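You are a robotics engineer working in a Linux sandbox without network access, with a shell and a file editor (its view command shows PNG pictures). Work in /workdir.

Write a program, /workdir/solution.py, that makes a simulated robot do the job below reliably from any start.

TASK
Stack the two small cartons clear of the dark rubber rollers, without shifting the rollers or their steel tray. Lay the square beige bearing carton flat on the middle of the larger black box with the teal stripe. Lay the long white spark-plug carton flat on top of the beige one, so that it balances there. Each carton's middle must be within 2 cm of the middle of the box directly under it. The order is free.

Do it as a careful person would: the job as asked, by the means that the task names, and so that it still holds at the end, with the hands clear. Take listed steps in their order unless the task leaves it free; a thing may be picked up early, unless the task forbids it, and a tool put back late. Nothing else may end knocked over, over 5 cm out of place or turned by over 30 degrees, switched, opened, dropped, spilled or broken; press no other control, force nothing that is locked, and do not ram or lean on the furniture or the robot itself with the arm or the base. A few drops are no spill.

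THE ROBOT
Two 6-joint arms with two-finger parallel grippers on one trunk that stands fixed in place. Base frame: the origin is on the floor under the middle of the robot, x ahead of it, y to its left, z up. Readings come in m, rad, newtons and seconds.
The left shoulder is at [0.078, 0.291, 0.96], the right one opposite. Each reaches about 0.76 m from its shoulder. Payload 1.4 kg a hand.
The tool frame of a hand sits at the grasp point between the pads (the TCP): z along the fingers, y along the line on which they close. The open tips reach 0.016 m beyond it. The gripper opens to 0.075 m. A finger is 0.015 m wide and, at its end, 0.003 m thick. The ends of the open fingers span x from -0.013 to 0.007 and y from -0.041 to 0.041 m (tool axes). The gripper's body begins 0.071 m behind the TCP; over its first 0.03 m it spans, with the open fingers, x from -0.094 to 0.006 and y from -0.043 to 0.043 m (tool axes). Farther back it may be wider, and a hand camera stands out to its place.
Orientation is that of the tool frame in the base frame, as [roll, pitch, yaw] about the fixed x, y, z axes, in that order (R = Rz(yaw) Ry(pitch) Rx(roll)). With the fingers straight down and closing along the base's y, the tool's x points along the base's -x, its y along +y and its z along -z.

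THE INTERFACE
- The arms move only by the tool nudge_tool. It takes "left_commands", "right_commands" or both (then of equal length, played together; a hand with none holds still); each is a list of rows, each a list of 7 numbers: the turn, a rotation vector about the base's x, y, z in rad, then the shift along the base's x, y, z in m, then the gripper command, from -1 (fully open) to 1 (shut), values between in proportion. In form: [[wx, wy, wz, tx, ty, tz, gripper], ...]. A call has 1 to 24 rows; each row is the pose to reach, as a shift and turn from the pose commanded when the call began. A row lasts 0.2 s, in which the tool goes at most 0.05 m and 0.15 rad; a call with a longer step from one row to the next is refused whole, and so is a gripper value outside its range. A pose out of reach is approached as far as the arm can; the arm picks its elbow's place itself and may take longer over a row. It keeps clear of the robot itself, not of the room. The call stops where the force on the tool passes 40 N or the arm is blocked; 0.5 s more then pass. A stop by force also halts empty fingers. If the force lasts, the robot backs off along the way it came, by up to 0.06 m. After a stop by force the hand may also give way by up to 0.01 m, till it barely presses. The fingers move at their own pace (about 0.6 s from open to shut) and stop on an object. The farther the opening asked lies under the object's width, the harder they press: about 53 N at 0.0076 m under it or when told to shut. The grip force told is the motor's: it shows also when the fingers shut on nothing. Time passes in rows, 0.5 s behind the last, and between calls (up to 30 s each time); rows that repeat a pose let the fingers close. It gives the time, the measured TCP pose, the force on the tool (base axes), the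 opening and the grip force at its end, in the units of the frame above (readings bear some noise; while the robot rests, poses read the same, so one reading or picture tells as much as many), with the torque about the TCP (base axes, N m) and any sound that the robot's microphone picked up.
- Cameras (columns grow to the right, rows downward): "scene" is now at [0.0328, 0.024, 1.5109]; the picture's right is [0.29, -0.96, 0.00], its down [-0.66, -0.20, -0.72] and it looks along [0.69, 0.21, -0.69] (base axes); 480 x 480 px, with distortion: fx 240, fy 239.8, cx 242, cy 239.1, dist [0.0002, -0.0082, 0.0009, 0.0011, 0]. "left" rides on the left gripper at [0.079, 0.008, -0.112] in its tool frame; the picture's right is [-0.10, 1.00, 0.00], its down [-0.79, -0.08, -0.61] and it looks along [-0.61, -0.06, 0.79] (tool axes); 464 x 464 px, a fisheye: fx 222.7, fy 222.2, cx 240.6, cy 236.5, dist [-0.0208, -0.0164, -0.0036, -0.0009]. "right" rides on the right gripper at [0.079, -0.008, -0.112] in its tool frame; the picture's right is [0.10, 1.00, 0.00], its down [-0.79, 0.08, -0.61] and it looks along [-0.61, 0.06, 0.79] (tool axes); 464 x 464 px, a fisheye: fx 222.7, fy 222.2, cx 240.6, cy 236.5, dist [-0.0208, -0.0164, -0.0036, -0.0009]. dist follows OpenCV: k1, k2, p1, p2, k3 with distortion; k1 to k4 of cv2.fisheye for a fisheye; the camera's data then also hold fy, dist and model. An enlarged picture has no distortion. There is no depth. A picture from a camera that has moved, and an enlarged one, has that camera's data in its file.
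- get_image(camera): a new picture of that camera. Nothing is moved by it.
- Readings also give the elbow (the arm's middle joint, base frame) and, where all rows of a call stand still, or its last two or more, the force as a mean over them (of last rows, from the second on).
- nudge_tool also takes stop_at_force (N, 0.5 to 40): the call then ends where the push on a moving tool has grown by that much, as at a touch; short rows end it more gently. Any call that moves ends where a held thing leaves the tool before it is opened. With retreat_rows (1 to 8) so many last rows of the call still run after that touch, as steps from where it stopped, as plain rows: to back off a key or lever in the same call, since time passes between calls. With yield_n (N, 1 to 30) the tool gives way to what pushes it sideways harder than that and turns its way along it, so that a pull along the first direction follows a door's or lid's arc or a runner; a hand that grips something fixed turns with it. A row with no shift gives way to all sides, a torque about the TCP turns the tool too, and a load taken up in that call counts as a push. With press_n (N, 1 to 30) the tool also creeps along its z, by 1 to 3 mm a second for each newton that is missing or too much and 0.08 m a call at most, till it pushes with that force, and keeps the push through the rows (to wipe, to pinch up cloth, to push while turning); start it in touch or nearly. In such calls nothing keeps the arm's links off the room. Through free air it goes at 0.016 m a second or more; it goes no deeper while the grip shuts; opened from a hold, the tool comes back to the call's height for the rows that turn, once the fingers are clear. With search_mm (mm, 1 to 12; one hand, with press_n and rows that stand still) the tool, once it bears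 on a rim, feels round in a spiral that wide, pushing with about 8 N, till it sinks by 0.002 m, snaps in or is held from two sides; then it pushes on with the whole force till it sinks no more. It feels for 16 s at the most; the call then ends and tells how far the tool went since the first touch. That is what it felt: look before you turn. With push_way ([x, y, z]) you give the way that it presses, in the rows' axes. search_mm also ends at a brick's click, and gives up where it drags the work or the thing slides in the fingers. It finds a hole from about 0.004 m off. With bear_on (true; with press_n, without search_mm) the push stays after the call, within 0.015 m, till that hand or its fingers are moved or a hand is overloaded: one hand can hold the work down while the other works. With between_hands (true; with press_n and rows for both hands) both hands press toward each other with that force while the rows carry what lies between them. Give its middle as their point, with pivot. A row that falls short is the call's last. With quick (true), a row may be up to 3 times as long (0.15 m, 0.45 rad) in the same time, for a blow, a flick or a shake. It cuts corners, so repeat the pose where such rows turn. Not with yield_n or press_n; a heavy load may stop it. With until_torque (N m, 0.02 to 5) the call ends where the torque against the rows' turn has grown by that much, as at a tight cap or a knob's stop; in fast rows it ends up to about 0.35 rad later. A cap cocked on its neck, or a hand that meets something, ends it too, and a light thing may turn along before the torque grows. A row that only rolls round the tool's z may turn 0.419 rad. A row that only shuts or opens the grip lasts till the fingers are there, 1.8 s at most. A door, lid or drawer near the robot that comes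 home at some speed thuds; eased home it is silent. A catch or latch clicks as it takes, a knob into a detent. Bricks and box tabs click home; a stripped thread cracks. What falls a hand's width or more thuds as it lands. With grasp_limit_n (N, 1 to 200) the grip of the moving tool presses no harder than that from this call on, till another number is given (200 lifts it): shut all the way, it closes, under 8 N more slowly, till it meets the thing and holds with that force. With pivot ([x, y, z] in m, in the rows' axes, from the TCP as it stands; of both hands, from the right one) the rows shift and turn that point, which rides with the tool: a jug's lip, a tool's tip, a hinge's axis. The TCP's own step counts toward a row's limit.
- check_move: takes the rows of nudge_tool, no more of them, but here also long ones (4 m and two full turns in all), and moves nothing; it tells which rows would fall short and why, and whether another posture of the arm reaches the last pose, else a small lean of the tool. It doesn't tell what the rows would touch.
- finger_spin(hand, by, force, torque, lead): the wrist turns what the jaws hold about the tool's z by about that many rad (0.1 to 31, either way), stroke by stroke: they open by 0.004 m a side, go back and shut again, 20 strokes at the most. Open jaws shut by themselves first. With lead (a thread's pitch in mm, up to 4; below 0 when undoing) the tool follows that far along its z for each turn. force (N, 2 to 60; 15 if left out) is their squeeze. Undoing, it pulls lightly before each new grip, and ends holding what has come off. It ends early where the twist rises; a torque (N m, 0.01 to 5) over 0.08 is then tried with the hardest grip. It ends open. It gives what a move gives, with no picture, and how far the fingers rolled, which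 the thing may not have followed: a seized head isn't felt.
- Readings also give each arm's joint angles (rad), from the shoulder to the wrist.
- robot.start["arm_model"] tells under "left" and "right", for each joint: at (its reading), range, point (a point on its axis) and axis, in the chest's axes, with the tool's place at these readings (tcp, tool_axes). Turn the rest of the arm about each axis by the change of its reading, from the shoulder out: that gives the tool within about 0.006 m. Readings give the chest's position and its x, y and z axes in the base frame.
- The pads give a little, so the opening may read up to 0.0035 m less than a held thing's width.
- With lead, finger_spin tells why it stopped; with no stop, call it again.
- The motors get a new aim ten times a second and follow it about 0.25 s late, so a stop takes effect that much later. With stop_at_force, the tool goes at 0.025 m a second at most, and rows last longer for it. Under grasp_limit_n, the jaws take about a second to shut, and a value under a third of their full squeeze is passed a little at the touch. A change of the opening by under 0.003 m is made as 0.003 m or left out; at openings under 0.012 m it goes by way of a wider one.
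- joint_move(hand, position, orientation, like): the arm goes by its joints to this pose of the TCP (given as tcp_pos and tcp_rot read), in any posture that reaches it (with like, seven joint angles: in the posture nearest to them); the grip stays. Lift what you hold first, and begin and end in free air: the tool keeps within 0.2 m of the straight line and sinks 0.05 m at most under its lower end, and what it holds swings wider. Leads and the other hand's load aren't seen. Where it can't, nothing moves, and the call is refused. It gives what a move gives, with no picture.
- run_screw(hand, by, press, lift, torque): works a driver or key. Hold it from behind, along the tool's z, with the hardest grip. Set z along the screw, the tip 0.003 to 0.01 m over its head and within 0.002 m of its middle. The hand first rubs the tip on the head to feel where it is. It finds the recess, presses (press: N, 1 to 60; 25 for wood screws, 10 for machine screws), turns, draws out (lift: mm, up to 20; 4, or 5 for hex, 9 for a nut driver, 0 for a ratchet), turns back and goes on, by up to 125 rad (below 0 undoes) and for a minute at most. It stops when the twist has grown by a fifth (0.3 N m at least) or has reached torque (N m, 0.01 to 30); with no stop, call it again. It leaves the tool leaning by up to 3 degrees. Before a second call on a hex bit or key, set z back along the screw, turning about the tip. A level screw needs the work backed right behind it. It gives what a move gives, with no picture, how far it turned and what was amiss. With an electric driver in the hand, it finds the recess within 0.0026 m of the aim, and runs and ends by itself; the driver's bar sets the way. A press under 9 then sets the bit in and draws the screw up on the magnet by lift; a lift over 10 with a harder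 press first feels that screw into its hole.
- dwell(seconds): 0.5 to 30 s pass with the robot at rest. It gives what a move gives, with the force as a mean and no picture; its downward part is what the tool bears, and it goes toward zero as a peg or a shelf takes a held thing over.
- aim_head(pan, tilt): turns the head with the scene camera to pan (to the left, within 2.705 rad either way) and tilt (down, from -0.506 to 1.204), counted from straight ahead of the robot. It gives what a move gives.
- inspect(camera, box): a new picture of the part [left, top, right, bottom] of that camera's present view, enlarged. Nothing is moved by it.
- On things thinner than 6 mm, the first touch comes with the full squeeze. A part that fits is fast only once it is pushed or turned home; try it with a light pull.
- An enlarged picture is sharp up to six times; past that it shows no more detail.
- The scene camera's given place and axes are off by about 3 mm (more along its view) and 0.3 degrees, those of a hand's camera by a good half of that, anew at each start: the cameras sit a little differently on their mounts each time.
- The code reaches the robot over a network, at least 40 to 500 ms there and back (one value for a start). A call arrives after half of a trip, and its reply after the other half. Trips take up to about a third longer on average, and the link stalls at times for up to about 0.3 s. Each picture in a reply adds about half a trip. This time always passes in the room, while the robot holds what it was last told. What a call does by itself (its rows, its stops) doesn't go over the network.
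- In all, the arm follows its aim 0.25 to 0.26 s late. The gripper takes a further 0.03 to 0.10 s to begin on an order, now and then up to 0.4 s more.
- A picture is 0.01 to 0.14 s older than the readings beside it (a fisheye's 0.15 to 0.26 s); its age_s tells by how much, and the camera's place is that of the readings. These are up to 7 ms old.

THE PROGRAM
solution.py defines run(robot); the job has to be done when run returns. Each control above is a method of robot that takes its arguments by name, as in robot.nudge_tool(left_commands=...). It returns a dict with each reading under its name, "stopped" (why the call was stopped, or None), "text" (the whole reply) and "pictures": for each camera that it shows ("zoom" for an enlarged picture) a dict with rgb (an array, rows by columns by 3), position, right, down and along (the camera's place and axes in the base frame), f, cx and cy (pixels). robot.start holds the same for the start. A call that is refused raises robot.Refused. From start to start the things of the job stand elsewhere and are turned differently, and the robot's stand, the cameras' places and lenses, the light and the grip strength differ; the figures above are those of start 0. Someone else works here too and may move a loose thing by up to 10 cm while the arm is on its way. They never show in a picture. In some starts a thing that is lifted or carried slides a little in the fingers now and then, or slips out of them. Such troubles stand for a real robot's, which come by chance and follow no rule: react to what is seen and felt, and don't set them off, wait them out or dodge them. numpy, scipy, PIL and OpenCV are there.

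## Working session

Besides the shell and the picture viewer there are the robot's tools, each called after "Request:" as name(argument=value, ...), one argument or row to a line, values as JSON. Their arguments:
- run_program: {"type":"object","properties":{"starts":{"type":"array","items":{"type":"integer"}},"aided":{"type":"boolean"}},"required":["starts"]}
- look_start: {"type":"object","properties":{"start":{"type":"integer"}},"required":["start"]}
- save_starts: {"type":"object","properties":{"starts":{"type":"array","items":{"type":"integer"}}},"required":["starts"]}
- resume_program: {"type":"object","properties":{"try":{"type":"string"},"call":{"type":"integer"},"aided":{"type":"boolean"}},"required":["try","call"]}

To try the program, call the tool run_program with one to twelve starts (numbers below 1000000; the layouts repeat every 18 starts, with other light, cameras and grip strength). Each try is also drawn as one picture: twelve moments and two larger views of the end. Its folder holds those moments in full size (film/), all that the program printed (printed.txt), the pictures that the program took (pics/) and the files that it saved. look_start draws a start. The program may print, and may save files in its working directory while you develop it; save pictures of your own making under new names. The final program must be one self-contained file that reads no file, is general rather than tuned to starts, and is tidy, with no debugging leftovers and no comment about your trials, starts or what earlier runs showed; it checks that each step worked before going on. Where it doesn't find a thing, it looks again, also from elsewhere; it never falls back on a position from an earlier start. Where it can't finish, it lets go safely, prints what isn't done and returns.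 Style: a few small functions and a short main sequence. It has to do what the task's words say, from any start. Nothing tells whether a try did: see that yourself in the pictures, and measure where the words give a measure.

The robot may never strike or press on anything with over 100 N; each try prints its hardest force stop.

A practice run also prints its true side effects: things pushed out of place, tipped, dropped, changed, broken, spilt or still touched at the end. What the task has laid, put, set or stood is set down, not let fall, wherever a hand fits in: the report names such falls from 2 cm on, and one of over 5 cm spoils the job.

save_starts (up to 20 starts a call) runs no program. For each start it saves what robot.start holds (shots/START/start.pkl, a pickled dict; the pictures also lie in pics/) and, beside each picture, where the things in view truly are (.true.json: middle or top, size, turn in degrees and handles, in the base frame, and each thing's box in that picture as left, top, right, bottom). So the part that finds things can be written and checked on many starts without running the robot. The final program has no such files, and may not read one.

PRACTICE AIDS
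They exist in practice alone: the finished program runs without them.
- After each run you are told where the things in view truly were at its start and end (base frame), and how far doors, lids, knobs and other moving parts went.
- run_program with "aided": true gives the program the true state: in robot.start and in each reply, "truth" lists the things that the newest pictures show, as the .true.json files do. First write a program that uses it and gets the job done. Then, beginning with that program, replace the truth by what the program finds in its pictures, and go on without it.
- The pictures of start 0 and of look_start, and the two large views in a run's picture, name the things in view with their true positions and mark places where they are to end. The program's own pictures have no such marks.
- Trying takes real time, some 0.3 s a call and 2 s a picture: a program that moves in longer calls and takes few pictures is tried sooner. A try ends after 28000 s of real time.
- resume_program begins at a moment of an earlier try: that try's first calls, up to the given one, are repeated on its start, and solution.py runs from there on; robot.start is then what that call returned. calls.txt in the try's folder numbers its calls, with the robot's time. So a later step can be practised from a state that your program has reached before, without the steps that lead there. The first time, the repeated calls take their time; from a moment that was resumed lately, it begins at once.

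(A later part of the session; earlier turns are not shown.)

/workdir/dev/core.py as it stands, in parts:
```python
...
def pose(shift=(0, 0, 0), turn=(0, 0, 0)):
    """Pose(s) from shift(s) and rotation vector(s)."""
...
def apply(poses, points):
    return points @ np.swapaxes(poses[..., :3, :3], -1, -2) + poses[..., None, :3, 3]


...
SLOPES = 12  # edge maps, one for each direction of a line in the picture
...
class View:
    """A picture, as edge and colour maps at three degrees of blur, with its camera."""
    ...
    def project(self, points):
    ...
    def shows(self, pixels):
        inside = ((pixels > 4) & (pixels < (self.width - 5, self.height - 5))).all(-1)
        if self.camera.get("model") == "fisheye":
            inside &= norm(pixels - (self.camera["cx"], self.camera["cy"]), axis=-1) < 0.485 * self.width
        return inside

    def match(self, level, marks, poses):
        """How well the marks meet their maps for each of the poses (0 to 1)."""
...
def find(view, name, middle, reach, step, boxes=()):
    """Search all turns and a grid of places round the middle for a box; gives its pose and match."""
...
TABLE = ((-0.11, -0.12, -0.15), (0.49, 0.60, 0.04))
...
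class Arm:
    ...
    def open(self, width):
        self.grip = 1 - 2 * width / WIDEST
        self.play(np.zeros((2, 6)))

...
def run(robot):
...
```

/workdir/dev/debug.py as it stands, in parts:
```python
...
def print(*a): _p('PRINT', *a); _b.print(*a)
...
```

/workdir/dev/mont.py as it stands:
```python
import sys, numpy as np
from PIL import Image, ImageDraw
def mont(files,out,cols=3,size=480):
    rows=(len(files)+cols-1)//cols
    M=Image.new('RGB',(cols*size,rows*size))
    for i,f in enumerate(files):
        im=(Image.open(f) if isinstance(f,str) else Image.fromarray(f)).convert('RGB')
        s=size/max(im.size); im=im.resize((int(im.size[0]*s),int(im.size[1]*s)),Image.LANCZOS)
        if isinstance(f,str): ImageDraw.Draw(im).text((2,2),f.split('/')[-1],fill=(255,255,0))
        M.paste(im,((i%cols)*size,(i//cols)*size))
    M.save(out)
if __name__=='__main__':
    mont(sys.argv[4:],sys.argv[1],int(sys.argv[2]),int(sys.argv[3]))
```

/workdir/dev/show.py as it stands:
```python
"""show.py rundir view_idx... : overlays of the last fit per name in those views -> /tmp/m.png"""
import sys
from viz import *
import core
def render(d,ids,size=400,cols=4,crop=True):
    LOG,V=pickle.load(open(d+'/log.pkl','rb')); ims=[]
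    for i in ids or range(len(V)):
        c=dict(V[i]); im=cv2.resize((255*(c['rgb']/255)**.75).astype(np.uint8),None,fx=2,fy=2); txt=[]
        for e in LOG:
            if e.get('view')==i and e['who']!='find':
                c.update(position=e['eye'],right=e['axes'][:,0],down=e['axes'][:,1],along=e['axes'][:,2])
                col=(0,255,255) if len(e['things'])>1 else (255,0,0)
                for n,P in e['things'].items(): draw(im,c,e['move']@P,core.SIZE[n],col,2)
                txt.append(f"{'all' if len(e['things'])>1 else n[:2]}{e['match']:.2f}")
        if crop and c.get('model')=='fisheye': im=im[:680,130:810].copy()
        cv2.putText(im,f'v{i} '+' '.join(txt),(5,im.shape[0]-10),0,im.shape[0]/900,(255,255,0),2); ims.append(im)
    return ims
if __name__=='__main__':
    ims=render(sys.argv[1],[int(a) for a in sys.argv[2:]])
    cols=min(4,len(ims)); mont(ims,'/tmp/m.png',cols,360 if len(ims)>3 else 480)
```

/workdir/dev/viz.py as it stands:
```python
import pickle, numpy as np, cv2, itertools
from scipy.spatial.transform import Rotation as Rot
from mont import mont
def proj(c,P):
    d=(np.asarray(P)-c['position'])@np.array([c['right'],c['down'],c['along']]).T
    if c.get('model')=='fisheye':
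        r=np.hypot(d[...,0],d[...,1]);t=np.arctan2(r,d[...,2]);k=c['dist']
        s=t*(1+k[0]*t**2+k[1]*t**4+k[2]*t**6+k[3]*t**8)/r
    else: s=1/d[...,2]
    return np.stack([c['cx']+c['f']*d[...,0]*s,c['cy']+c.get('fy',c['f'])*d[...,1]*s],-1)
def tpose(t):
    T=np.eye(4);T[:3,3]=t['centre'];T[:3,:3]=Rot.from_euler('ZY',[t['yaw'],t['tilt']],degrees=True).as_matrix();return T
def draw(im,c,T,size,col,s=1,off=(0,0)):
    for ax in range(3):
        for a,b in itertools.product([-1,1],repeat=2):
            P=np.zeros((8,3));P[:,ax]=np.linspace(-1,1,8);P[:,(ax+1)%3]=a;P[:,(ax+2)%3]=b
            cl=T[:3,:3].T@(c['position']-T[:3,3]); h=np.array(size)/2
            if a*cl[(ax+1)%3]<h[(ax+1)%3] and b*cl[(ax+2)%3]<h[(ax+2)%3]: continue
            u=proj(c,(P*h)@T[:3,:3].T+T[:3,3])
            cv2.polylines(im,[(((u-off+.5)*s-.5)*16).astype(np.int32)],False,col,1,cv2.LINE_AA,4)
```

Request:
run_program(
  starts=[0],
  aided=true,
)

```text
start 0: the program ran to its end; ended at 229 s after 156 calls; force stops 0; side effects: none; picture: runs/006_start0/film.png
truly, at the start (base frame, m): bearing box middle [0.643, -0.022, 0.842], turned 0.0 degrees; brake shoe box middle [0.585, 0.178, 0.82], turned -124.0 degrees; spark plug box middle [0.537, -0.04, 0.85], turned 0.0 degrees; blast air valve middle [0.338, 0.43, 0.935], turned to -0.0 degrees (shut 0.0, open 90.0); handlebar grip middle [0.57, -0.003, 0.819], turned 0.0 degrees; handlebar grip middle [0.57, -0.04, 0.819], turned 0.0 degrees; steel parts tray middle [0.57, -0.04, 0.812], turned 0.0 degrees; handlebar grip middle [0.57, -0.077, 0.819], turned 0.0 degrees; filter press door middle [0.724, 0.087, 0.934], turned to 0.0 degrees (shut 0.0, open 110.0)
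truly, at the end (base frame, m): bearing box middle [0.582, 0.177, 0.85], turned -1.0 degrees; brake shoe box middle [0.585, 0.178, 0.82], turned -124.0 degrees; spark plug box middle [0.509, -0.185, 0.814], turned -41.0 degrees
truly, parts that move: blast air valve turns from 0 (shut) to 90 (open) degrees: -0 at the start, -0 to -0 on the way, -0 at the end; filter press door turns from 0 (shut) to 110 (open) degrees: 0 at the start, 0 to 0 on the way, 0 at the end; filter press key slides from 0 (shut) to 4 (open) mm: -0 at the start, -0 to -0 on the way, -0 at the end; filter press ram slides from 0 (shut) to 155 (open) mm: 0 at the start, 0 to 0 on the way, 0 at the end; waste oil bucket handle turns from 93 (shut) to -93 (open) degrees: 93 at the start, 93 to 93 on the way, 93 at the end
Looking again: the white carton is no longer in the hand.
Looking again: the white carton is not where it was.
Looking again: the white carton is not where it was.
Looking again: the white carton is not where it was.
Looking again: the white carton is not where it was.
Not done.
```

```bash
cd /workdir; head -130 runs/006_start0/trace.txt | cut -c1-170
```

```text
  2s #1 l park to [ 200.  270. 1000.] hd -0 tl 0 x1 off [ 3.3 -1.3  0.6] 0.3 w 75.0 F [ 1.8 -0.8  1.7]
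  3s #2 r park to [ 220. -330. 1000.] hd -0 tl 0 x1 off [ 0.8 -1.1  1. ] 0.5 w 75.0 F [ 2.1 -0.4  2.1]
    v0 find press 0.60 [813.8  92.2 930. ] [0.5 0.  0. ]
    v1 find press 0.65 [815.2  91.6 930. ] [0.1 0.  0. ]
    v1 find white 0.86 [536.6 -39.9 855.6] [-0.2  2.  -1.7]
    v1 find beige 0.71 [658.8 -21.9 830.1] [ 0.4 18.8  0.2]
    v1 find black 0.69 [586.9 177.7 820. ] [-123.9    0.     0. ]
    v1 find tray 0.57 [574.8 -37.1 812.5] [-0.1  0.   0. ]
WORLD press [815.2  91.6 930. ] black [586.9 177.7 820. ] tray [574.8 -37.1 812.5] beige [648.6 -21.5 841.1] white [540.9 -40.2 850.1]
STEP ('beige', 'black', array([586.9, 177.7, 840. ])) left err [0. 0. 0.] [0. 0. 0.] right err [0. 0. 0.] [0. 0. 0.]
  10s #6 l pick to [ 330.  130. 1000.] hd -14 tl 29 x1 off [-8.1  3.3 -2.6] 0.6 w 75.0 F [-1.6  2.7 -2.3]
  13s #7 l pick to [600.1 -16.7 960. ] hd -5 tl 53 x1 off [ 1.7 -7.  11. ] 1.0 w 75.0 F [-1.9  1.2  0.5]
      truth beari [643. -22. 842.] 0/20 spark [537. -40. 850.] 0/0
    v2 locate all 0.62 d [ 8.6  7.  13.3] [-0.9  3.6  1.7]
    v2 locate beige 0.66 d [-2.1  0.1  3. ] [-0.2  1.  -0.3]
  18s #11 l pick to [619.1 -15.7 906.7] hd -10 tl 54 x3 off [ 0.6  0.  -2.6] 0.2 w 75.0 F [-5.2  2.8 -0.9]
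      truth beari [643. -22. 842.] 0/20 spark [537. -40. 850.] 0/0
    v3 locate beige 0.67 d [ 0.2 -3.3 -4. ] [ 0.6 -0.4 -0.1]
  21s #14 l pick to [629.4 -17.5 876.7] hd -10 tl 54 x2 off [ 0.3 -0.4  0.5] 0.3 w 75.0 F [-1.2  0.5  1.9]
      truth beari [643. -22. 842.] 0/20 spark [537. -40. 850.] 0/0
    v4 locate beige 0.70 d [-0.7  2.5  2.4] [ 0.5 -0.7 -0.4]
  25s #18 l pick to [638.  -19.  851.7] hd -10 tl 54 x3 off [ 0.4 -0.4 -3.5] 0.2 w 75.0 F [ 2.5 -2.1  0. ]
      truth beari [643. -22. 842.] 0/20 spark [537. -40. 850.] 0/0
    v5 locate beige 0.56 d [ 0.3  0.3 -1.8] [ 0.2 -0.8  0.4]
  28s #22 l pick to [638.  -19.  851.7] hd -10 tl 54 x3 off [ 0.1 -0.3  1.1] 0.1 w 75.0 F [ 4.9 -3.8 -1.7]
      truth beari [643. -22. 842.] 0/20 spark [537. -40. 850.] 0/0
    v6 locate beige 0.59 d [-1.2 -1.6  2.1] [-0.9 -1.   0.2]
  shut 0.0548 15.2
  33s #25 l carry to [620.8 -13.8 898.3] hd -11 tl 53 x1 off [ 1.6  0.7 -3.1] 0.5 w 54.8 F [ 6.4 -4.4 -0.9]
  36s #26 l carry to [558.1 177.7 905.1] hd -0 tl 67 x1 off [-2.7 -3.8  2.2] 0.6 w 54.8 F [ 3.7 -1.3 -2.2]
      truth beari [579. 175. 903.] 0/6 spark [537. -40. 850.] 0/0
    v7 check_hold beige 0.65 d [-1.6 -2.1 12.3] [0.1 2.1 0.1]
    v7 locate all 0.46 d [ 8.2 -1.7 -0.4] [ 1.4  1.8 -0.1]
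    v7 locate black 0.58 d [ 0.1  0.3 -0. ] [ 0.  -0.2 -0.3]
  39s #29 l lay to [546.9 179.8 898.4] hd 0 tl 74 x2 off [-0.5  0.6 -0.8] 0.0 w 54.8 F [-0.8 -0.7  0.6]
      truth beari [569. 181. 890.] -1/1 spark [537. -40. 850.] 0/0
    v8 check_hold beige 0.54 d [-0.2  0.2  0.5] [ 0.1 -0.   0.1]
    v8 locate all 0.39 d [ 1.2 -1.3  0.8] [0.3 0.4 0.3]
    v8 locate black 0.54 d [-0.   0.1 -0.7] [-0.1  0.2  0.1]
  43s #32 l lay to [555.1 179.6 873.4] hd 0 tl 74 x2 off [ 0.2 -0.3  0.4] 0.2 w 54.8 F [-2.7  1.   0.4]
      truth beari [577. 179. 865.] -1/0 spark [537. -40. 850.] 0/0
    v9 check_hold beige 0.52 d [-0.3 -0.   0.1] [ 0.3  0.3 -0.2]
    v9 locate all 0.43 d [ 0.1 -0.6 -0. ] [ 0.1 -0.  -0.2]
    v9 locate black 0.72 d [-0.  -0.3  0.6] [-0.2  0.6  0.3]
  45s #34 l lay to [560.2 179.6 858.2] hd 0 tl 74 x1 off [-0.6  0.4  0.8] 0.3 w 54.8 F [-2.7  1.   1.6]
  48s #36 l lay to [543.6 179.6 910.3] hd 0 tl 75 x1 off [6.3 0.4 1.6] 1.2 w 74.8 F [ 3.7  0.  -1.3]
  49s #37 l park to [533.1 179.9 960. ] hd 0 tl 76 x1 off [-1.  -1.7  0.1] 0.3 w 74.8 F [ 2.7 -0.5 -1.4]
  52s #38 l park to [ 330.  130. 1000.] hd -14 tl 29 x1 off [-0.5  4.5  0. ] 0.5 w 74.8 F [-0.3  1.5 -2.1]
  54s #39 l park to [ 213.8  269.3 1016.3] hd 2 tl 4 x1 off [ 2.7 -2.5  2.6] 0.7 w 74.8 F [ 0.1 -1.6  0.9]
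    v10 find press 0.60 [813.8  92.2 930. ] [0.5 0.  0. ]
    v11 find press 0.64 [815.2  91.7 930. ] [0.1 0.  0. ]
    v11 find white 0.86 [537.1 -39.9 854.9] [-0.2  1.8 -1.7]
    v11 find beige 0.58 [591.5 180.  841.1] [89.9  0.3  0.2]
    v11 find black 0.53 [586.9 177.7 820. ] [-123.9    0.     0. ]
    v11 find tray 0.59 [574.8 -37.2 812.5] [0.1 0.  0. ]
WORLD press [815.2  91.7 930. ] black [586.9 177.7 820. ] tray [574.8 -37.2 812.5] beige [583.9 177.5 850. ] white [540.8 -40.2 850.2]
STEP ('white', 'beige', array([583.9, 177.5, 860. ])) left err [-13.8  -0.7 -16.3] [-0.9 -4.4 -1.6] right err [0. 0. 0.] [0. 0. 0.]
  60s #43 l pick to [ 330.  130. 1000.] hd -14 tl 29 x1 off [-7.5  1.7 -3. ] 1.0 w 56.8 F [-2.6  2.4 -1.3]
  63s #44 l pick to [501.1 -40.1 960.8] hd -0 tl 42 x1 off [ 3.8 -0.9  8. ] 1.1 w 56.8 F [-4.4  3.7 -1.3]
      truth beari [582. 178. 850.] -1/0 spark [537. -40. 850.] 0/0
    v12 locate all 0.59 d [-9.9  3.9 -4.1] [-2.5 -0.7  0.5]
    v12 locate white 0.77 d [-2.3  0.1 -0.2] [ 0.1  1.4 -0. ]
  67s #48 l pick to [516.6 -40.2 915.5] hd -0 tl 45 x3 off [-0.5  0.2 -7.4] 0.6 w 56.8 F [ 5.5 -5.1  0.2]
      truth beari [582. 178. 850.] -1/0 spark [537. -40. 850.] 0/0
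    v13 locate white 0.68 d [-0.3  2.4  2. ] [ 0.2  0.5 -0. ]
  70s #51 l pick to [527.1 -40.2 885.5] hd -0 tl 45 x2 off [ 0.4  0.3 -0.7] 0.2 w 56.8 F [ 0.1 -0.5  1.3]
      truth beari [582. 178. 850.] -1/0 spark [537. -40. 850.] 0/0
    v14 locate white 0.61 d [ 1.4 -0.1  0.6] [ 0.9  0.5 -0.3]
  73s #54 l pick to [535.8 -40.2 860.5] hd -0 tl 45 x2 off [ 0.   0.1 -0.4] 0.3 w 56.8 F [-2.5  0.5  1.3]
      truth beari [582. 178. 850.] -1/0 spark [537. -40. 850.] 0/0
    v15 locate white 0.57 d [ 0.9  0.4 -2.2] [-1.4 -2.1 -0.4]
  shut 0.0274 13.5
  79s #57 l carry to [522.9 -39.6 898.6] hd -2 tl 42 x1 off [ -1.6   4.7 -17.2] 2.3 w 27.4 F [ 2.  -1.1 -1.2]
  82s #58 l carry to [563.5 181.1 929.3] hd -10 tl 45 x1 off [-0.9 -4.6  6.3] 1.2 w 27.4 F [ 5.7 -2.6 -0.3]
      truth beari [582. 178. 850.] -1/0 spark [566. 180. 933.] -8/4
    v16 check_hold white 0.63 d [-3.8 -2.1 -5.4] [-1.  -2.9  0. ]
    v16 locate all 0.57 d [ 1.8 -4.9  0.8] [ 2.7  0.5 -0.9]
    v16 locate beige 0.62 d [-0.3  1.   0.8] [ 1.1 -0.   0.2]
  85s #61 l lay to [566.2 182.9 921. ] hd -11 tl 47 x2 off [-0.3 -0.1  4.2] 0.4 w 27.4 F [-5.   0.6 -0.2]
      truth beari [582. 178. 850.] -1/0 spark [569. 181. 922.] -12/5
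    v17 check_hold white 0.61 d [-0.5 -0.4  0.3] [ 0.2 -0.3  0.2]
    v17 locate all 0.55 d [ 1.2 -0.4 -0.8] [-0.7 -0.1 -0.5]
    v17 locate beige 0.59 d [-0.7  0.6  1. ] [ 0.4  0.3 -0.3]
  88s #64 l lay to [574.2 181.7 895.8] hd -10 tl 47 x2 off [1.4 0.4 0.4] 0.4 w 27.4 F [0.1 0.1 1. ]
      truth beari [582. 178. 850.] -1/0 spark [578. 181. 892.] -11/5
    v18 check_hold white 0.60 d [ 0.3 -0.  -0.2] [ 0.1  0.1 -0. ]
    v18 locate all 0.54 d [ 0.3 -1.3 -1.5] [-0.8 -0.3  0.4]
    v18 locate beige 0.56 d [-0.2 -0.1 -0.2] [-0.1  0.1  0.1]
  92s #67 l lay to [579.7 180.7 880.9] hd -10 tl 47 x2 off [-0.2  1.  -0.4] 0.5 w 27.4 F [-1.2  0.3 -0.1]
  94s #69 l lay to [562.8 184.5 930.8] hd -10 tl 47 x1 off [  0.7  -1.7 -11. ] 0.4 w 56.4 F [ 3.7  0.  -1.5]
  96s #70 l park to [549.7 185.4 960. ] hd -10 tl 47 x1 off [-0.5  0.2  0.7] 0.1 w 56.4 F [-0.2  0.6 -2. ]
  98s #71 l park to [ 330.  130. 1000.] hd -14 tl 29 x1 off [ 4.6 -2.4  4.8] 0.9 w 56.4 F [ 4.9 -1.1  1.6]
  100s #72 l park to [ 206.   267.2 1012.4] hd 0 tl 4 x1 off [-1.   0.2  3.6] 0.9 w 56.4 F [ 1.2 -1.   1.2]
    v19 find press 0.60 [813.8  92.2 930. ] [0.5 0.  0. ]
    v20 find press 0.65 [815.2  91.6 930. ] [0.1 0.  0. ]
    v20 find white 0.70 [586.3 182.1 871.6] [-8.6  1.6 -0.8]
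    v20 find beige 0.58 [607.  183.5 824. ] [94.8 -8.9 -6.1]
    v20 find black 0.58 [587.  177.8 820. ] [-124.1    0.     0. ]
    v20 find tray 0.58 [574.8 -37.2 812.5] [0.1 0.  0. ]
WORLD press [815.2  91.6 930. ] black [587.  177.8 820. ] tray [574.8 -37.2 812.5] beige [581.6 175.4 853.8] white [577.3 179.1 881.9]
STEP ('white', None, array([ 515. , -193.6,  800. ])) left err [ -6.   -2.8 -12.4] [-0.8 -4.4 -0.4] right err [0. 0. 0.] [0. 0. 0.]
  106s #76 l pick to [ 330.  130. 1000.] hd -14 tl 29 x1 off [-6.5  3.7 -1.8] 1.1 w 56.4 F [-2.9  2.6 -1.9]
  108s #77 l pick to [536.7 185.2 989.9] hd -9 tl 60 x1 off [-1.2 -3.5  1.2] 0.4 w 56.4 F [-1.7  1.3  0.7]
      truth beari [582. 178. 850.] -1/0 spark [582. 182. 874.] -9/0
    v21 locate all 0.49 d [5.8 4.7 4.4] [ 2.  -0.8  1. ]
    v21 locate white 0.78 d [-0.3 -1.2  8.5] [-1.4  1.  -0.3]
  113s #81 l pick to [552.1 182.9 944.4] hd -9 tl 63 x3 off [ 0.1  0.5 -1.1] 0.2 w 56.4 F [-1.9 -0.1  1. ]
      truth beari [582. 178. 850.] -1/0 spark [582. 182. 874.] -9/0
    v22 locate white 0.73 d [ 2.8 -0.8 -0.3] [-0.6 -0.4 -0.3]
  115s #83 l pick to [562.5 181.3 914.4] hd -9 tl 63 x1 off [-0.4  0.9 -0.1] 0.6 w 56.4 F [ 0.7 -0.3  2. ]
      truth beari [582. 178. 850.] -1/0 spark [582. 182. 874.] -9/0
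    v23 locate white 0.71 d [-0.4 -1.   0.1] [ 0.1 -0.4  0.2]
  119s #87 l pick to [571.1 180.  889.4] hd -9 tl 63 x3 off [-0.7  0.3 -2. ] 0.2 w 56.4 F [-3.1  0.1  0.9]
      truth beari [582. 178. 850.] -1/0 spark [582. 182. 874.] -9/0
    v24 locate white 0.75 d [-0.  -1.6  0.5] [ 0.5  0.  -0.4]
  122s #91 l pick to [571.1 180.  889.4] hd -9 tl 63 x3 off [ 0.7 -0.2  0.9] 0.3 w 56.4 F [-0.6  0.3  1.8]
      truth beari [582. 178. 850.] -1/0 spark [582. 182. 874.] -9/0
    v25 locate white 0.73 d [-0.2 -0.3  0. ] [ 0.  -0.2  0.2]
  shut 0.0274 14.5
  128s #94 l carry to [556.3 181.7 935.2] hd -8 tl 63 x1 off [  0.3  -0.2 -10.4] 1.2 w 27.4 F [ 3.3 -0.2 -1. ]
  132s #95 l carry to [ 498.1 -179.5  866.5] hd -40 tl 63 x1 off [-0.2  0.9  6.5] 0.6 w 27.4 F [-3.6  5.4  0.4]
      truth beari [582. 177. 850.] -1/0 spark [ 502. -193.  856.] -41/0
    v26 check_hold white 0.25 d [-20.    0.    7.7] [-2.9 23.7 -2.3]
  136s #98 l park to [ 476.5 -161.2  960. ] hd -40 tl 64 x1 off [ 2.6 -1.  -7.7] 0.4 w 56.4 F [ 5.4 -4.4 -1.1]
  139s #99 l park to [ 330.  130. 1000.] hd -14 tl 29 x1 off [-2.1 -2.9  5. ] 0.8 w 56.4 F [ 2.8 -1.9  0.5]
  141s #100 l park to [ 212.7  267.1 1026. ] hd 1 tl 4 x1 off [ 0.4  1.1 -1.1] 0.7 w 56.4 F [ 1.2 -2.6  0.1]
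PRINT Looking again: the white carton is no longer in the hand.
    v27 find press 0.60 [813.7  92.1 930. ] [0.5 0.  0. ]
    v28 find press 0.64 [815.1  91.8 930. ] [0.2 0.  0. ]
    v28 find white 0.72 [ 511.  -184.2  818.5] [139.7  -2.7  -0.2]
```

View /workdir/runs/006_start0/film.png

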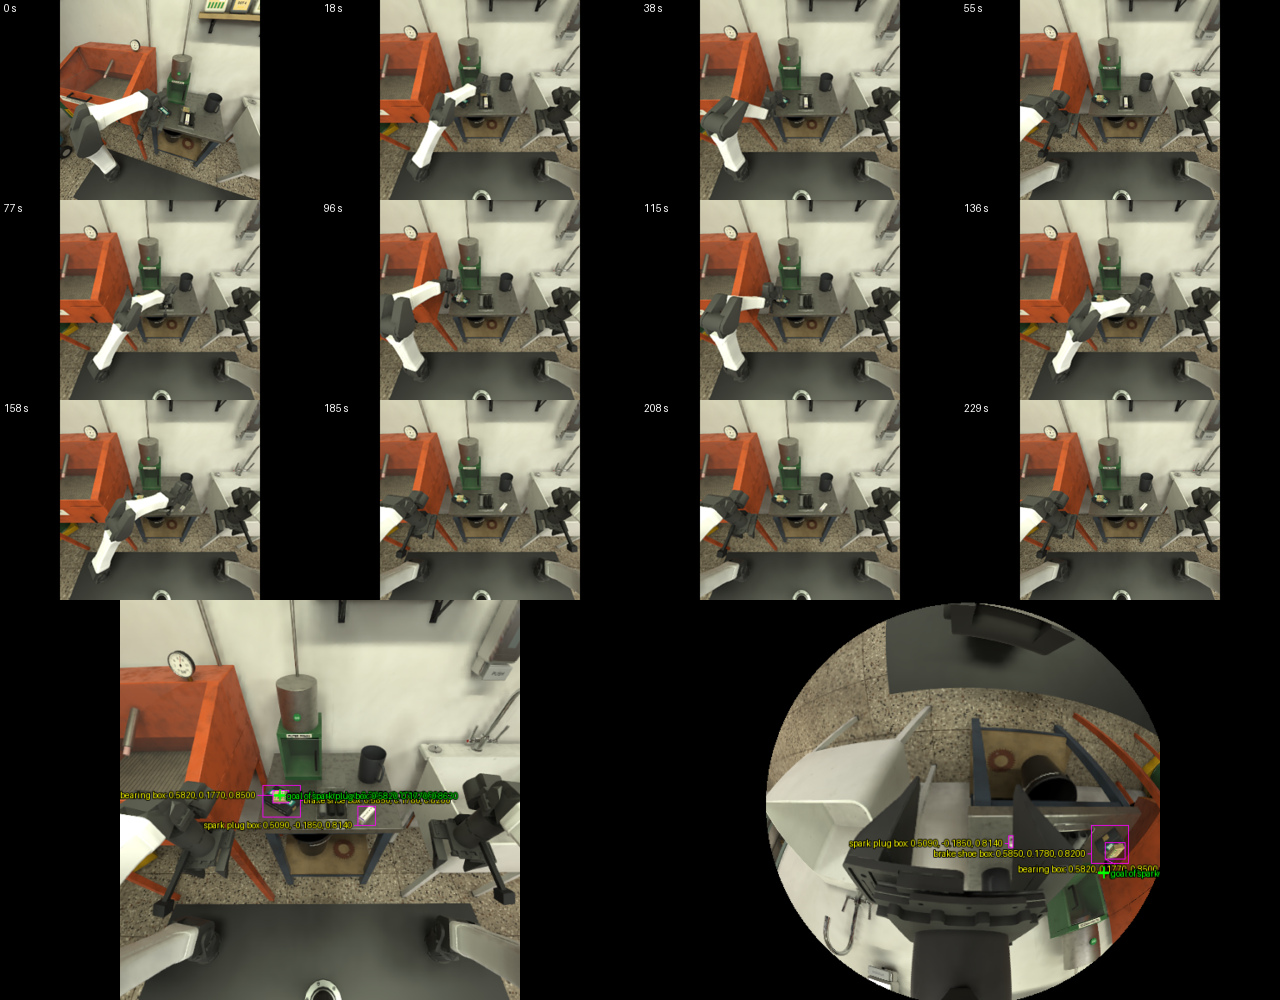

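```bash
cd /workdir; sed -n 130,175p runs/006_start0/trace.txt | cut -c1-170; cd dev; python3 show.py ../runs/006_start0 5 7 9 15 18 20 26 29
```

```text
    v28 find white 0.72 [ 511.  -184.2  818.5] [139.7  -2.7  -0.2]
    v28 find beige 0.58 [591.5 179.8 841.1] [90.4 -0.4  0.1]
    v28 find black 0.53 [586.8 177.7 820. ] [-123.9    0.     0. ]
    v28 find tray 0.58 [574.8 -37.2 812.5] [0.1 0.  0. ]
WORLD press [815.1  91.8 930. ] black [586.8 177.7 820. ] tray [574.8 -37.2 812.5] beige [583.9 177.4 850.1] white [ 514.3 -185.5  813.7]
STEP ('white', 'beige', array([583.9, 177.4, 860.1])) left err [-12.7  -2.9 -26. ] [-1.4 -3.7 -0.9] right err [0. 0. 0.] [0. 0. 0.]
  147s #104 l pick to [ 330.  130. 1000.] hd -14 tl 29 x1 off [-3.7  7.   0.3] 1.1 w 56.4 F [-1.8  1.2 -1. ]
  150s #105 l pick to [ 473.1 -150.5  960. ] hd -40 tl 57 x1 off [0.  0.6 4.4] 0.6 w 56.4 F [-4.4  6.2 -0.8]
      truth beari [582. 177. 850.] -1/0 spark [ 509. -185.  814.] -41/0
    v29 locate all 0.59 d [ -4.3   5.2 -14.1] [-0.   1.1 -1. ]
    v29 locate white 0.71 d [-0.3  0.1  1.6] [0.6 0.1 0.5]
  155s #109 l pick to [ 495.2 -169.3  877.2] hd -40 tl 57 x3 off [ 0.4 -0.9 -1.9] 0.2 w 56.4 F [-0.4 -0.3  0.2]
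      truth beari [582. 177. 850.] -1/0 spark [ 509. -185.  814.] -41/0
    v30 locate white 0.48 d [ 0.3  0.2 -0.7] [-1.1 -0.8  0.7]
  158s #112 l park to [ 473.1 -150.9  960. ] hd -40 tl 57 x1 off [ 2.9  1.4 -8.7] 0.4 w 56.4 F [0.1 0.2 0.9]
  161s #113 l park to [ 330.  130. 1000.] hd -14 tl 29 x1 off [ 2.1 -0.2  6.1] 1.0 w 56.4 F [ 1.6 -1.8  1.7]
  163s #114 l park to [ 209.2  262.1 1013. ] hd 0 tl 5 x1 off [-1.   1.4  2.9] 0.7 w 56.4 F [ 1.8 -1.4  1.6]
PRINT Looking again: the white carton is not where it was.
    v31 find press 0.60 [813.6  92.2 930. ] [0.5 0.  0. ]
    v32 find press 0.64 [815.2  91.7 930. ] [0.1 0.  0. ]
    v32 find white 0.73 [ 511.7 -184.6  817.4] [139.6  -2.6   0. ]
    v32 find beige 0.58 [592.2 180.3 840.2] [ 0.9 -0.1  0.8]
    v32 find black 0.53 [586.9 177.7 820. ] [-123.9    0.     0. ]
    v32 find tray 0.59 [574.8 -37.2 812.5] [0.1 0.  0. ]
WORLD press [815.2  91.7 930. ] black [586.9 177.7 820. ] tray [574.8 -37.2 812.5] beige [584.  177.6 849.9] white [ 514.  -185.5  814.2]
STEP ('white', 'beige', array([584. , 177.6, 859.9])) left err [ -9.2  -7.9 -13. ] [-2.  -4.8 -0.4] right err [0. 0. 0.] [0. 0. 0.]
  168s #118 l pick to [ 330.  130. 1000.] hd -14 tl 29 x1 off [-4.5  4.  -5.1] 1.1 w 56.4 F [-2.8  2.4 -1.2]
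  171s #119 l pick to [ 473.  -150.5  960. ] hd -40 tl 57 x1 off [ 2.2 -0.5  5.6] 0.5 w 56.4 F [-3.3  1.8  0. ]
      truth beari [582. 177. 850.] -1/0 spark [ 509. -185.  814.] -41/0
    v33 locate all 0.60 d [-1.6  1.6 -2.1] [-0.4  0.5 -0.7]
    v33 locate white 0.71 d [ 0.8 -1.2  3.2] [ 0.1 -0.2  0.7]
  177s #123 l pick to [ 494.9 -169.2  877.8] hd -40 tl 57 x3 off [ 0.2 -1.8  1.4] 0.5 w 56.4 F [-5.2  5.2  0.6]
      truth beari [582. 177. 850.] -1/0 spark [ 509. -185.  814.] -41/0
    v34 locate white 0.50 d [ 1.3  0.  -1. ] [-0.6 -1.   0.4]
  180s #126 l park to [ 473.7 -152.5  960. ] hd -41 tl 57 x1 off [  3.7  -0.9 -10.5] 0.2 w 56.4 F [ 4.9 -5.2 -0.6]
  183s #127 l park to [ 330.  130. 1000.] hd -14 tl 29 x1 off [ 0.8 -1.9  6.6] 0.8 w 56.4 F [ 2.3 -2.2  1.1]
  185s #128 l park to [ 208.4  261.6 1014.1] hd 0 tl 5 x1 off [-0.4  3.1  1.1] 0.3 w 56.4 F [ 0.8 -2.1  0.8]
PRINT Looking again: the white carton is not where it was.
    v35 find press 0.60 [813.8  92.2 930. ] [0.6 0.  0. ]
    v36 find press 0.64 [815.2  91.7 930. ] [0.1 0.  0. ]
    v36 find white 0.72 [ 512.4 -184.8  816.4] [139.5  -2.5  -0.1]
    v36 find beige 0.58 [592.4 180.3 840.1] [ 0.8 -0.1  0.7]
    v36 find black 0.53 [586.8 177.7 820. ] [-123.9    0.     0. ]
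    v36 find tray 0.58 [574.8 -37.2 812.5] [0.1 0.  0. ]
WORLD press [815.2  91.7 930. ] black [586.8 177.7 820. ] tray [574.8 -37.2 812.5] beige [584.1 177.6 849.8] white [ 514.1 -185.4  814. ]
STEP ('white', 'beige', array([584.1, 177.6, 859.8])) left err [ -8.4  -8.4 -14.1] [-1.8 -5.1 -0.4] right err [0. 0. 0.] [0. 0. 0.]
```

View /tmp/m.png

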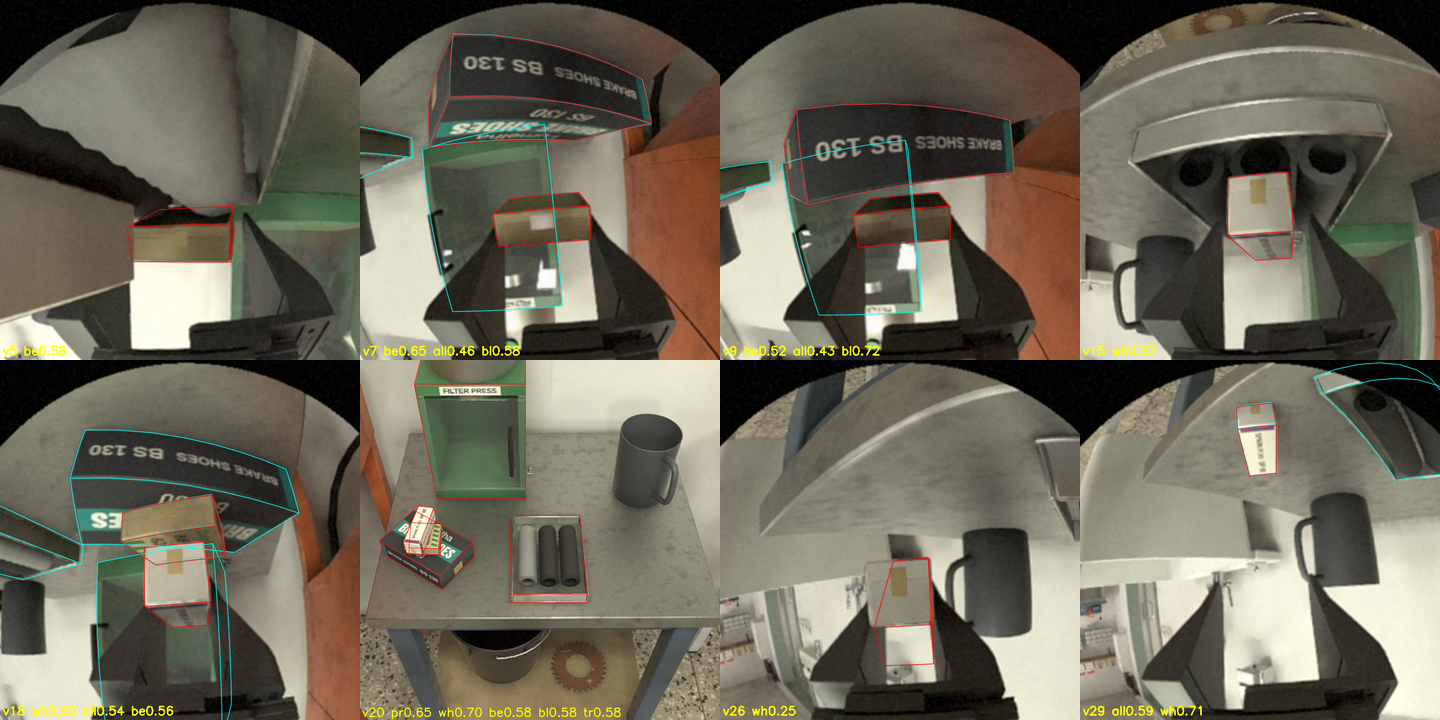

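```bash
cd /workdir/dev
cat > /tmp/d.py <<'E'
import sys,time; sys.path.insert(0,'/workdir/dev')
from core import *
from viz import draw, mont
import pickle
np.set_printoptions(precision=1,suppress=True)
LOG,V=pickle.load(open('/workdir/runs/006_start0/log.pkl','rb'))
ims=[]
for i in (1,2,12,16,21,29):
    c=dict(V[i]); im=cv2.resize((255*(c['rgb']/255)**.75).astype(np.uint8),None,fx=2,fy=2)
    for e in LOG:
        if e.get('view')==i and 'press' in e['things'] and e['who']!='find':
            c.update(position=e['eye'],right=e['axes'][:,0],down=e['axes'][:,1],along=e['axes'][:,2])
            P=e['move']@e['things']['press']
            import viz
            T=P@pose(TABLE[0])
            for k in range(6):
              for j in range(6):
                pass
            h=np.array(TABLE[1])/2
            for a,b in (((-1,-1,1),(-1,1,1)),((-1,-1,-1),(-1,1,-1)),((-1,-1,1),(1,-1,1)),((-1,1,1),(1,1,1)),((1,-1,1),(1,1,1))):
                for u in viz.proj(c,apply(T,np.linspace(a*h,b*h,25))): cv2.circle(im,(int(u[0]*2+.5),int(u[1]*2+.5)),2,(255,0,0),-1)
    ims.append(im)
mont(ims,'/tmp/m.png',3,520)
E
python3 /tmp/d.py
```

```text
(no output)
```

View /tmp/m.png

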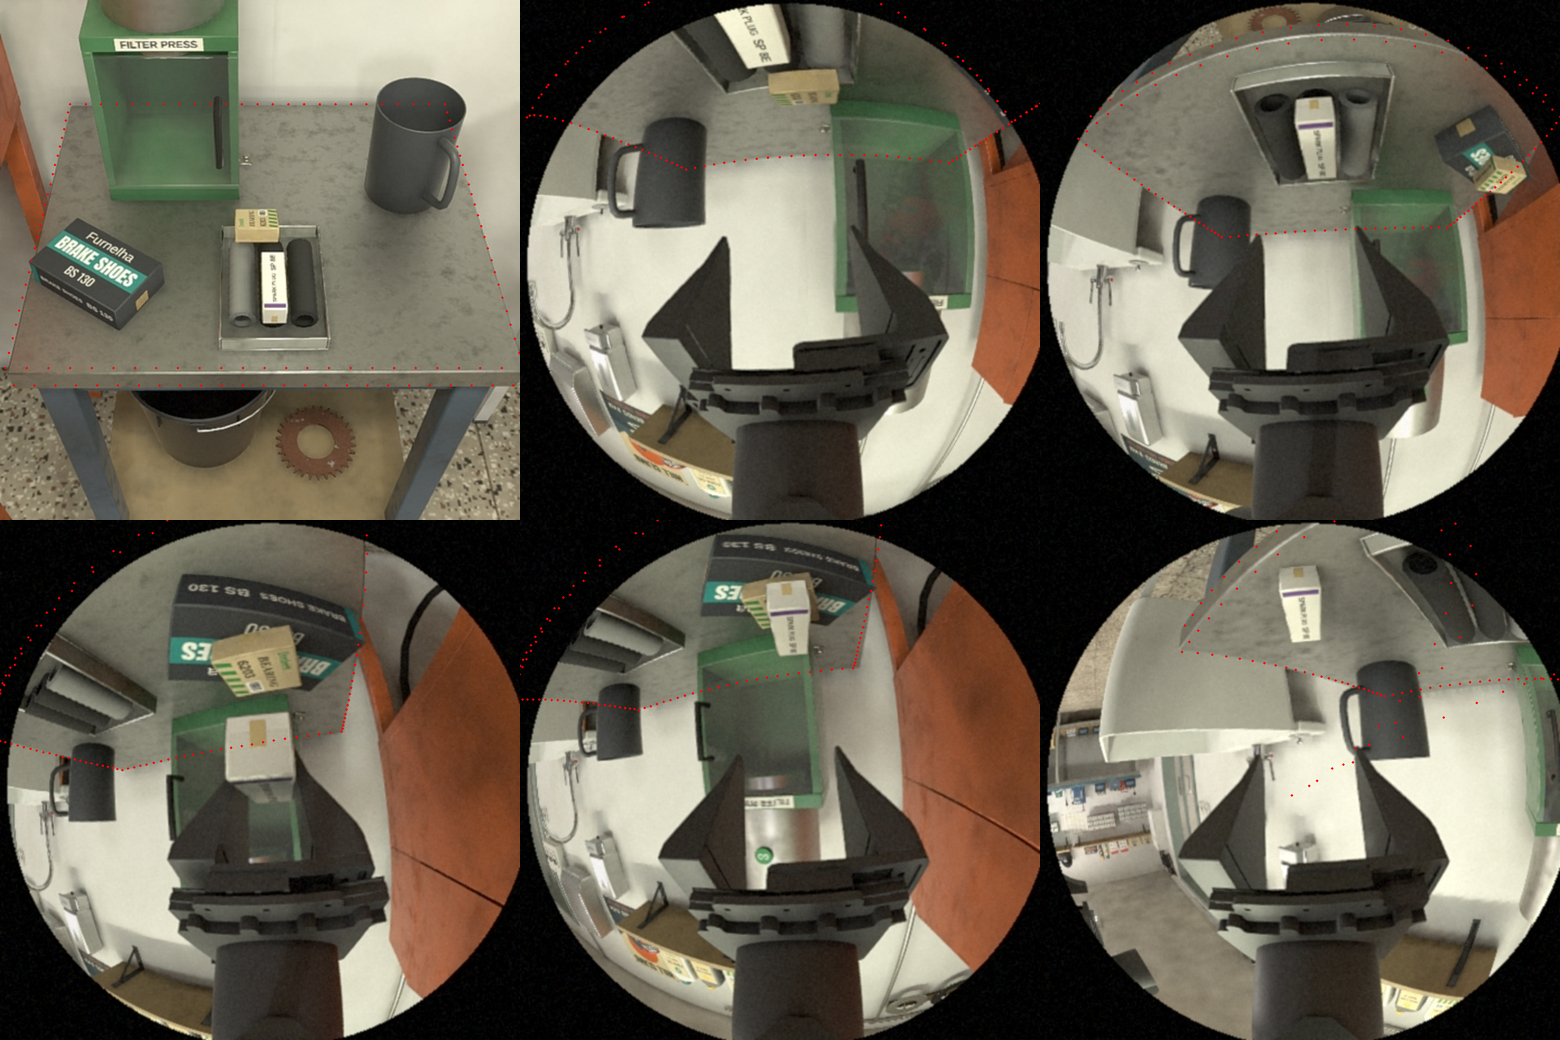

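```bash
cd /workdir/dev; cat > /tmp/d.py <<'E'
import sys,time; sys.path.insert(0,'/workdir/dev')
from core import *
import core
import pickle
np.set_printoptions(precision=1,suppress=True,linewidth=200)
LOG,V=pickle.load(open('/workdir/runs/006_start0/log.pkl','rb'))
L5,V5=pickle.load(open('/workdir/runs/005_start0/log.pkl','rb'))
def prof(v,P,name):
    # edge strength for each candidate offset of each table edge
    out={}
    for key,(a,b,d) in dict(front=((-.355,-.38,-.13),(-.355,.14,-.13),(1,0,0)),under=((-.365,-.38,-.17),(-.365,.14,-.17),(0,0,1)),back=((.135,-.2,-.13),(.135,-.1,-.13),(1,0,0)),left=((-.1,.18,-.13),(.1,.18,-.13),(0,1,0)),right=((-.33,-.42,-.13),(-.1,-.42,-.13),(0,1,0))).items():
        offs=np.arange(-.02,.0201,.001); sc=[]
        for o in offs:
            pts=apply(P,np.linspace(a,b,40)+o*np.array(d)); px=v.project(pts); run=np.gradient(px,axis=0)
            sl=np.round(np.arctan2(run[:,1],run[:,0])/np.pi*SLOPES)%SLOPES; w=v.shows(px)*1.
            sc.append(v.match(2,(pts,sl,w/max(w.sum(),1)),np.eye(4)[None])[0])
        sc=np.array(sc); pk=[i for i in range(1,40) if sc[i]>sc[i-1] and sc[i]>=sc[i+1] and sc[i]>.25]
        out[key]=[(round(offs[i]*1000),round(float(sc[i]),2)) for i in pk]
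    print(name,out)
for c in (V[1],V5[3],V5[5]):
    v=View(c); P=find(v,'press',(.815,.09),(.02,.02),.008)[0]; print(P[:3,3]*1000); prof(v,pose(P[:3,3]),'head')
for i in (2,12,16,21,29):
    for e in LOG:
        if e.get('view')==i and 'press' in e['things'] and e['who']!='find':
            c=dict(V[i]); c.update(position=e['eye'],right=e['axes'][:,0],down=e['axes'][:,1],along=e['axes'][:,2])
            prof(View(c),e['move']@e['things']['press'],i)
E
python3 /tmp/d.py
```

```text
[815.2  91.7 930. ]
head {'front': [(-6, 0.53), (-4, 0.33), (-2, 0.3)], 'under': [(7, 0.46), (14, 0.42)], 'back': [(1, 0.64), (9, 0.53)], 'left': [(-2, 0.54)], 'right': [(-1, 0.51)]}
[816.   92.9 930. ]
head {'front': [(-7, 0.56), (-3, 0.26)], 'under': [(10, 0.44), (12, 0.46)], 'back': [(2, 0.58), (12, 0.35)], 'left': [(-2, 0.55)], 'right': [(-2, 0.57)]}
[812.5  92.5 930. ]
head {'front': [(-6, 0.53)], 'under': [(9, 0.44), (17, 0.42)], 'back': [(1, 0.61), (11, 0.38)], 'left': [(-3, 0.59)], 'right': [(-2, 0.5)]}
2 {'front': [], 'under': [], 'back': [(-3, 0.55)], 'left': [(-3, 0.32)], 'right': [(-1, 0.49)]}
12 {'front': [(-7, 0.67)], 'under': [(16, 0.55)], 'back': [(5, 0.52)], 'left': [(-4, 0.39)], 'right': [(-3, 0.47)]}
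16 {'front': [], 'under': [], 'back': [], 'left': [(0, 0.75)], 'right': [(8, 0.43)]}
21 {'front': [], 'under': [], 'back': [], 'left': [(8, 0.47)], 'right': [(12, 0.41)]}
29 {'front': [(-7, 0.66)], 'under': [(17, 0.54)], 'back': [], 'left': [], 'right': [(0, 0.4)]}
```

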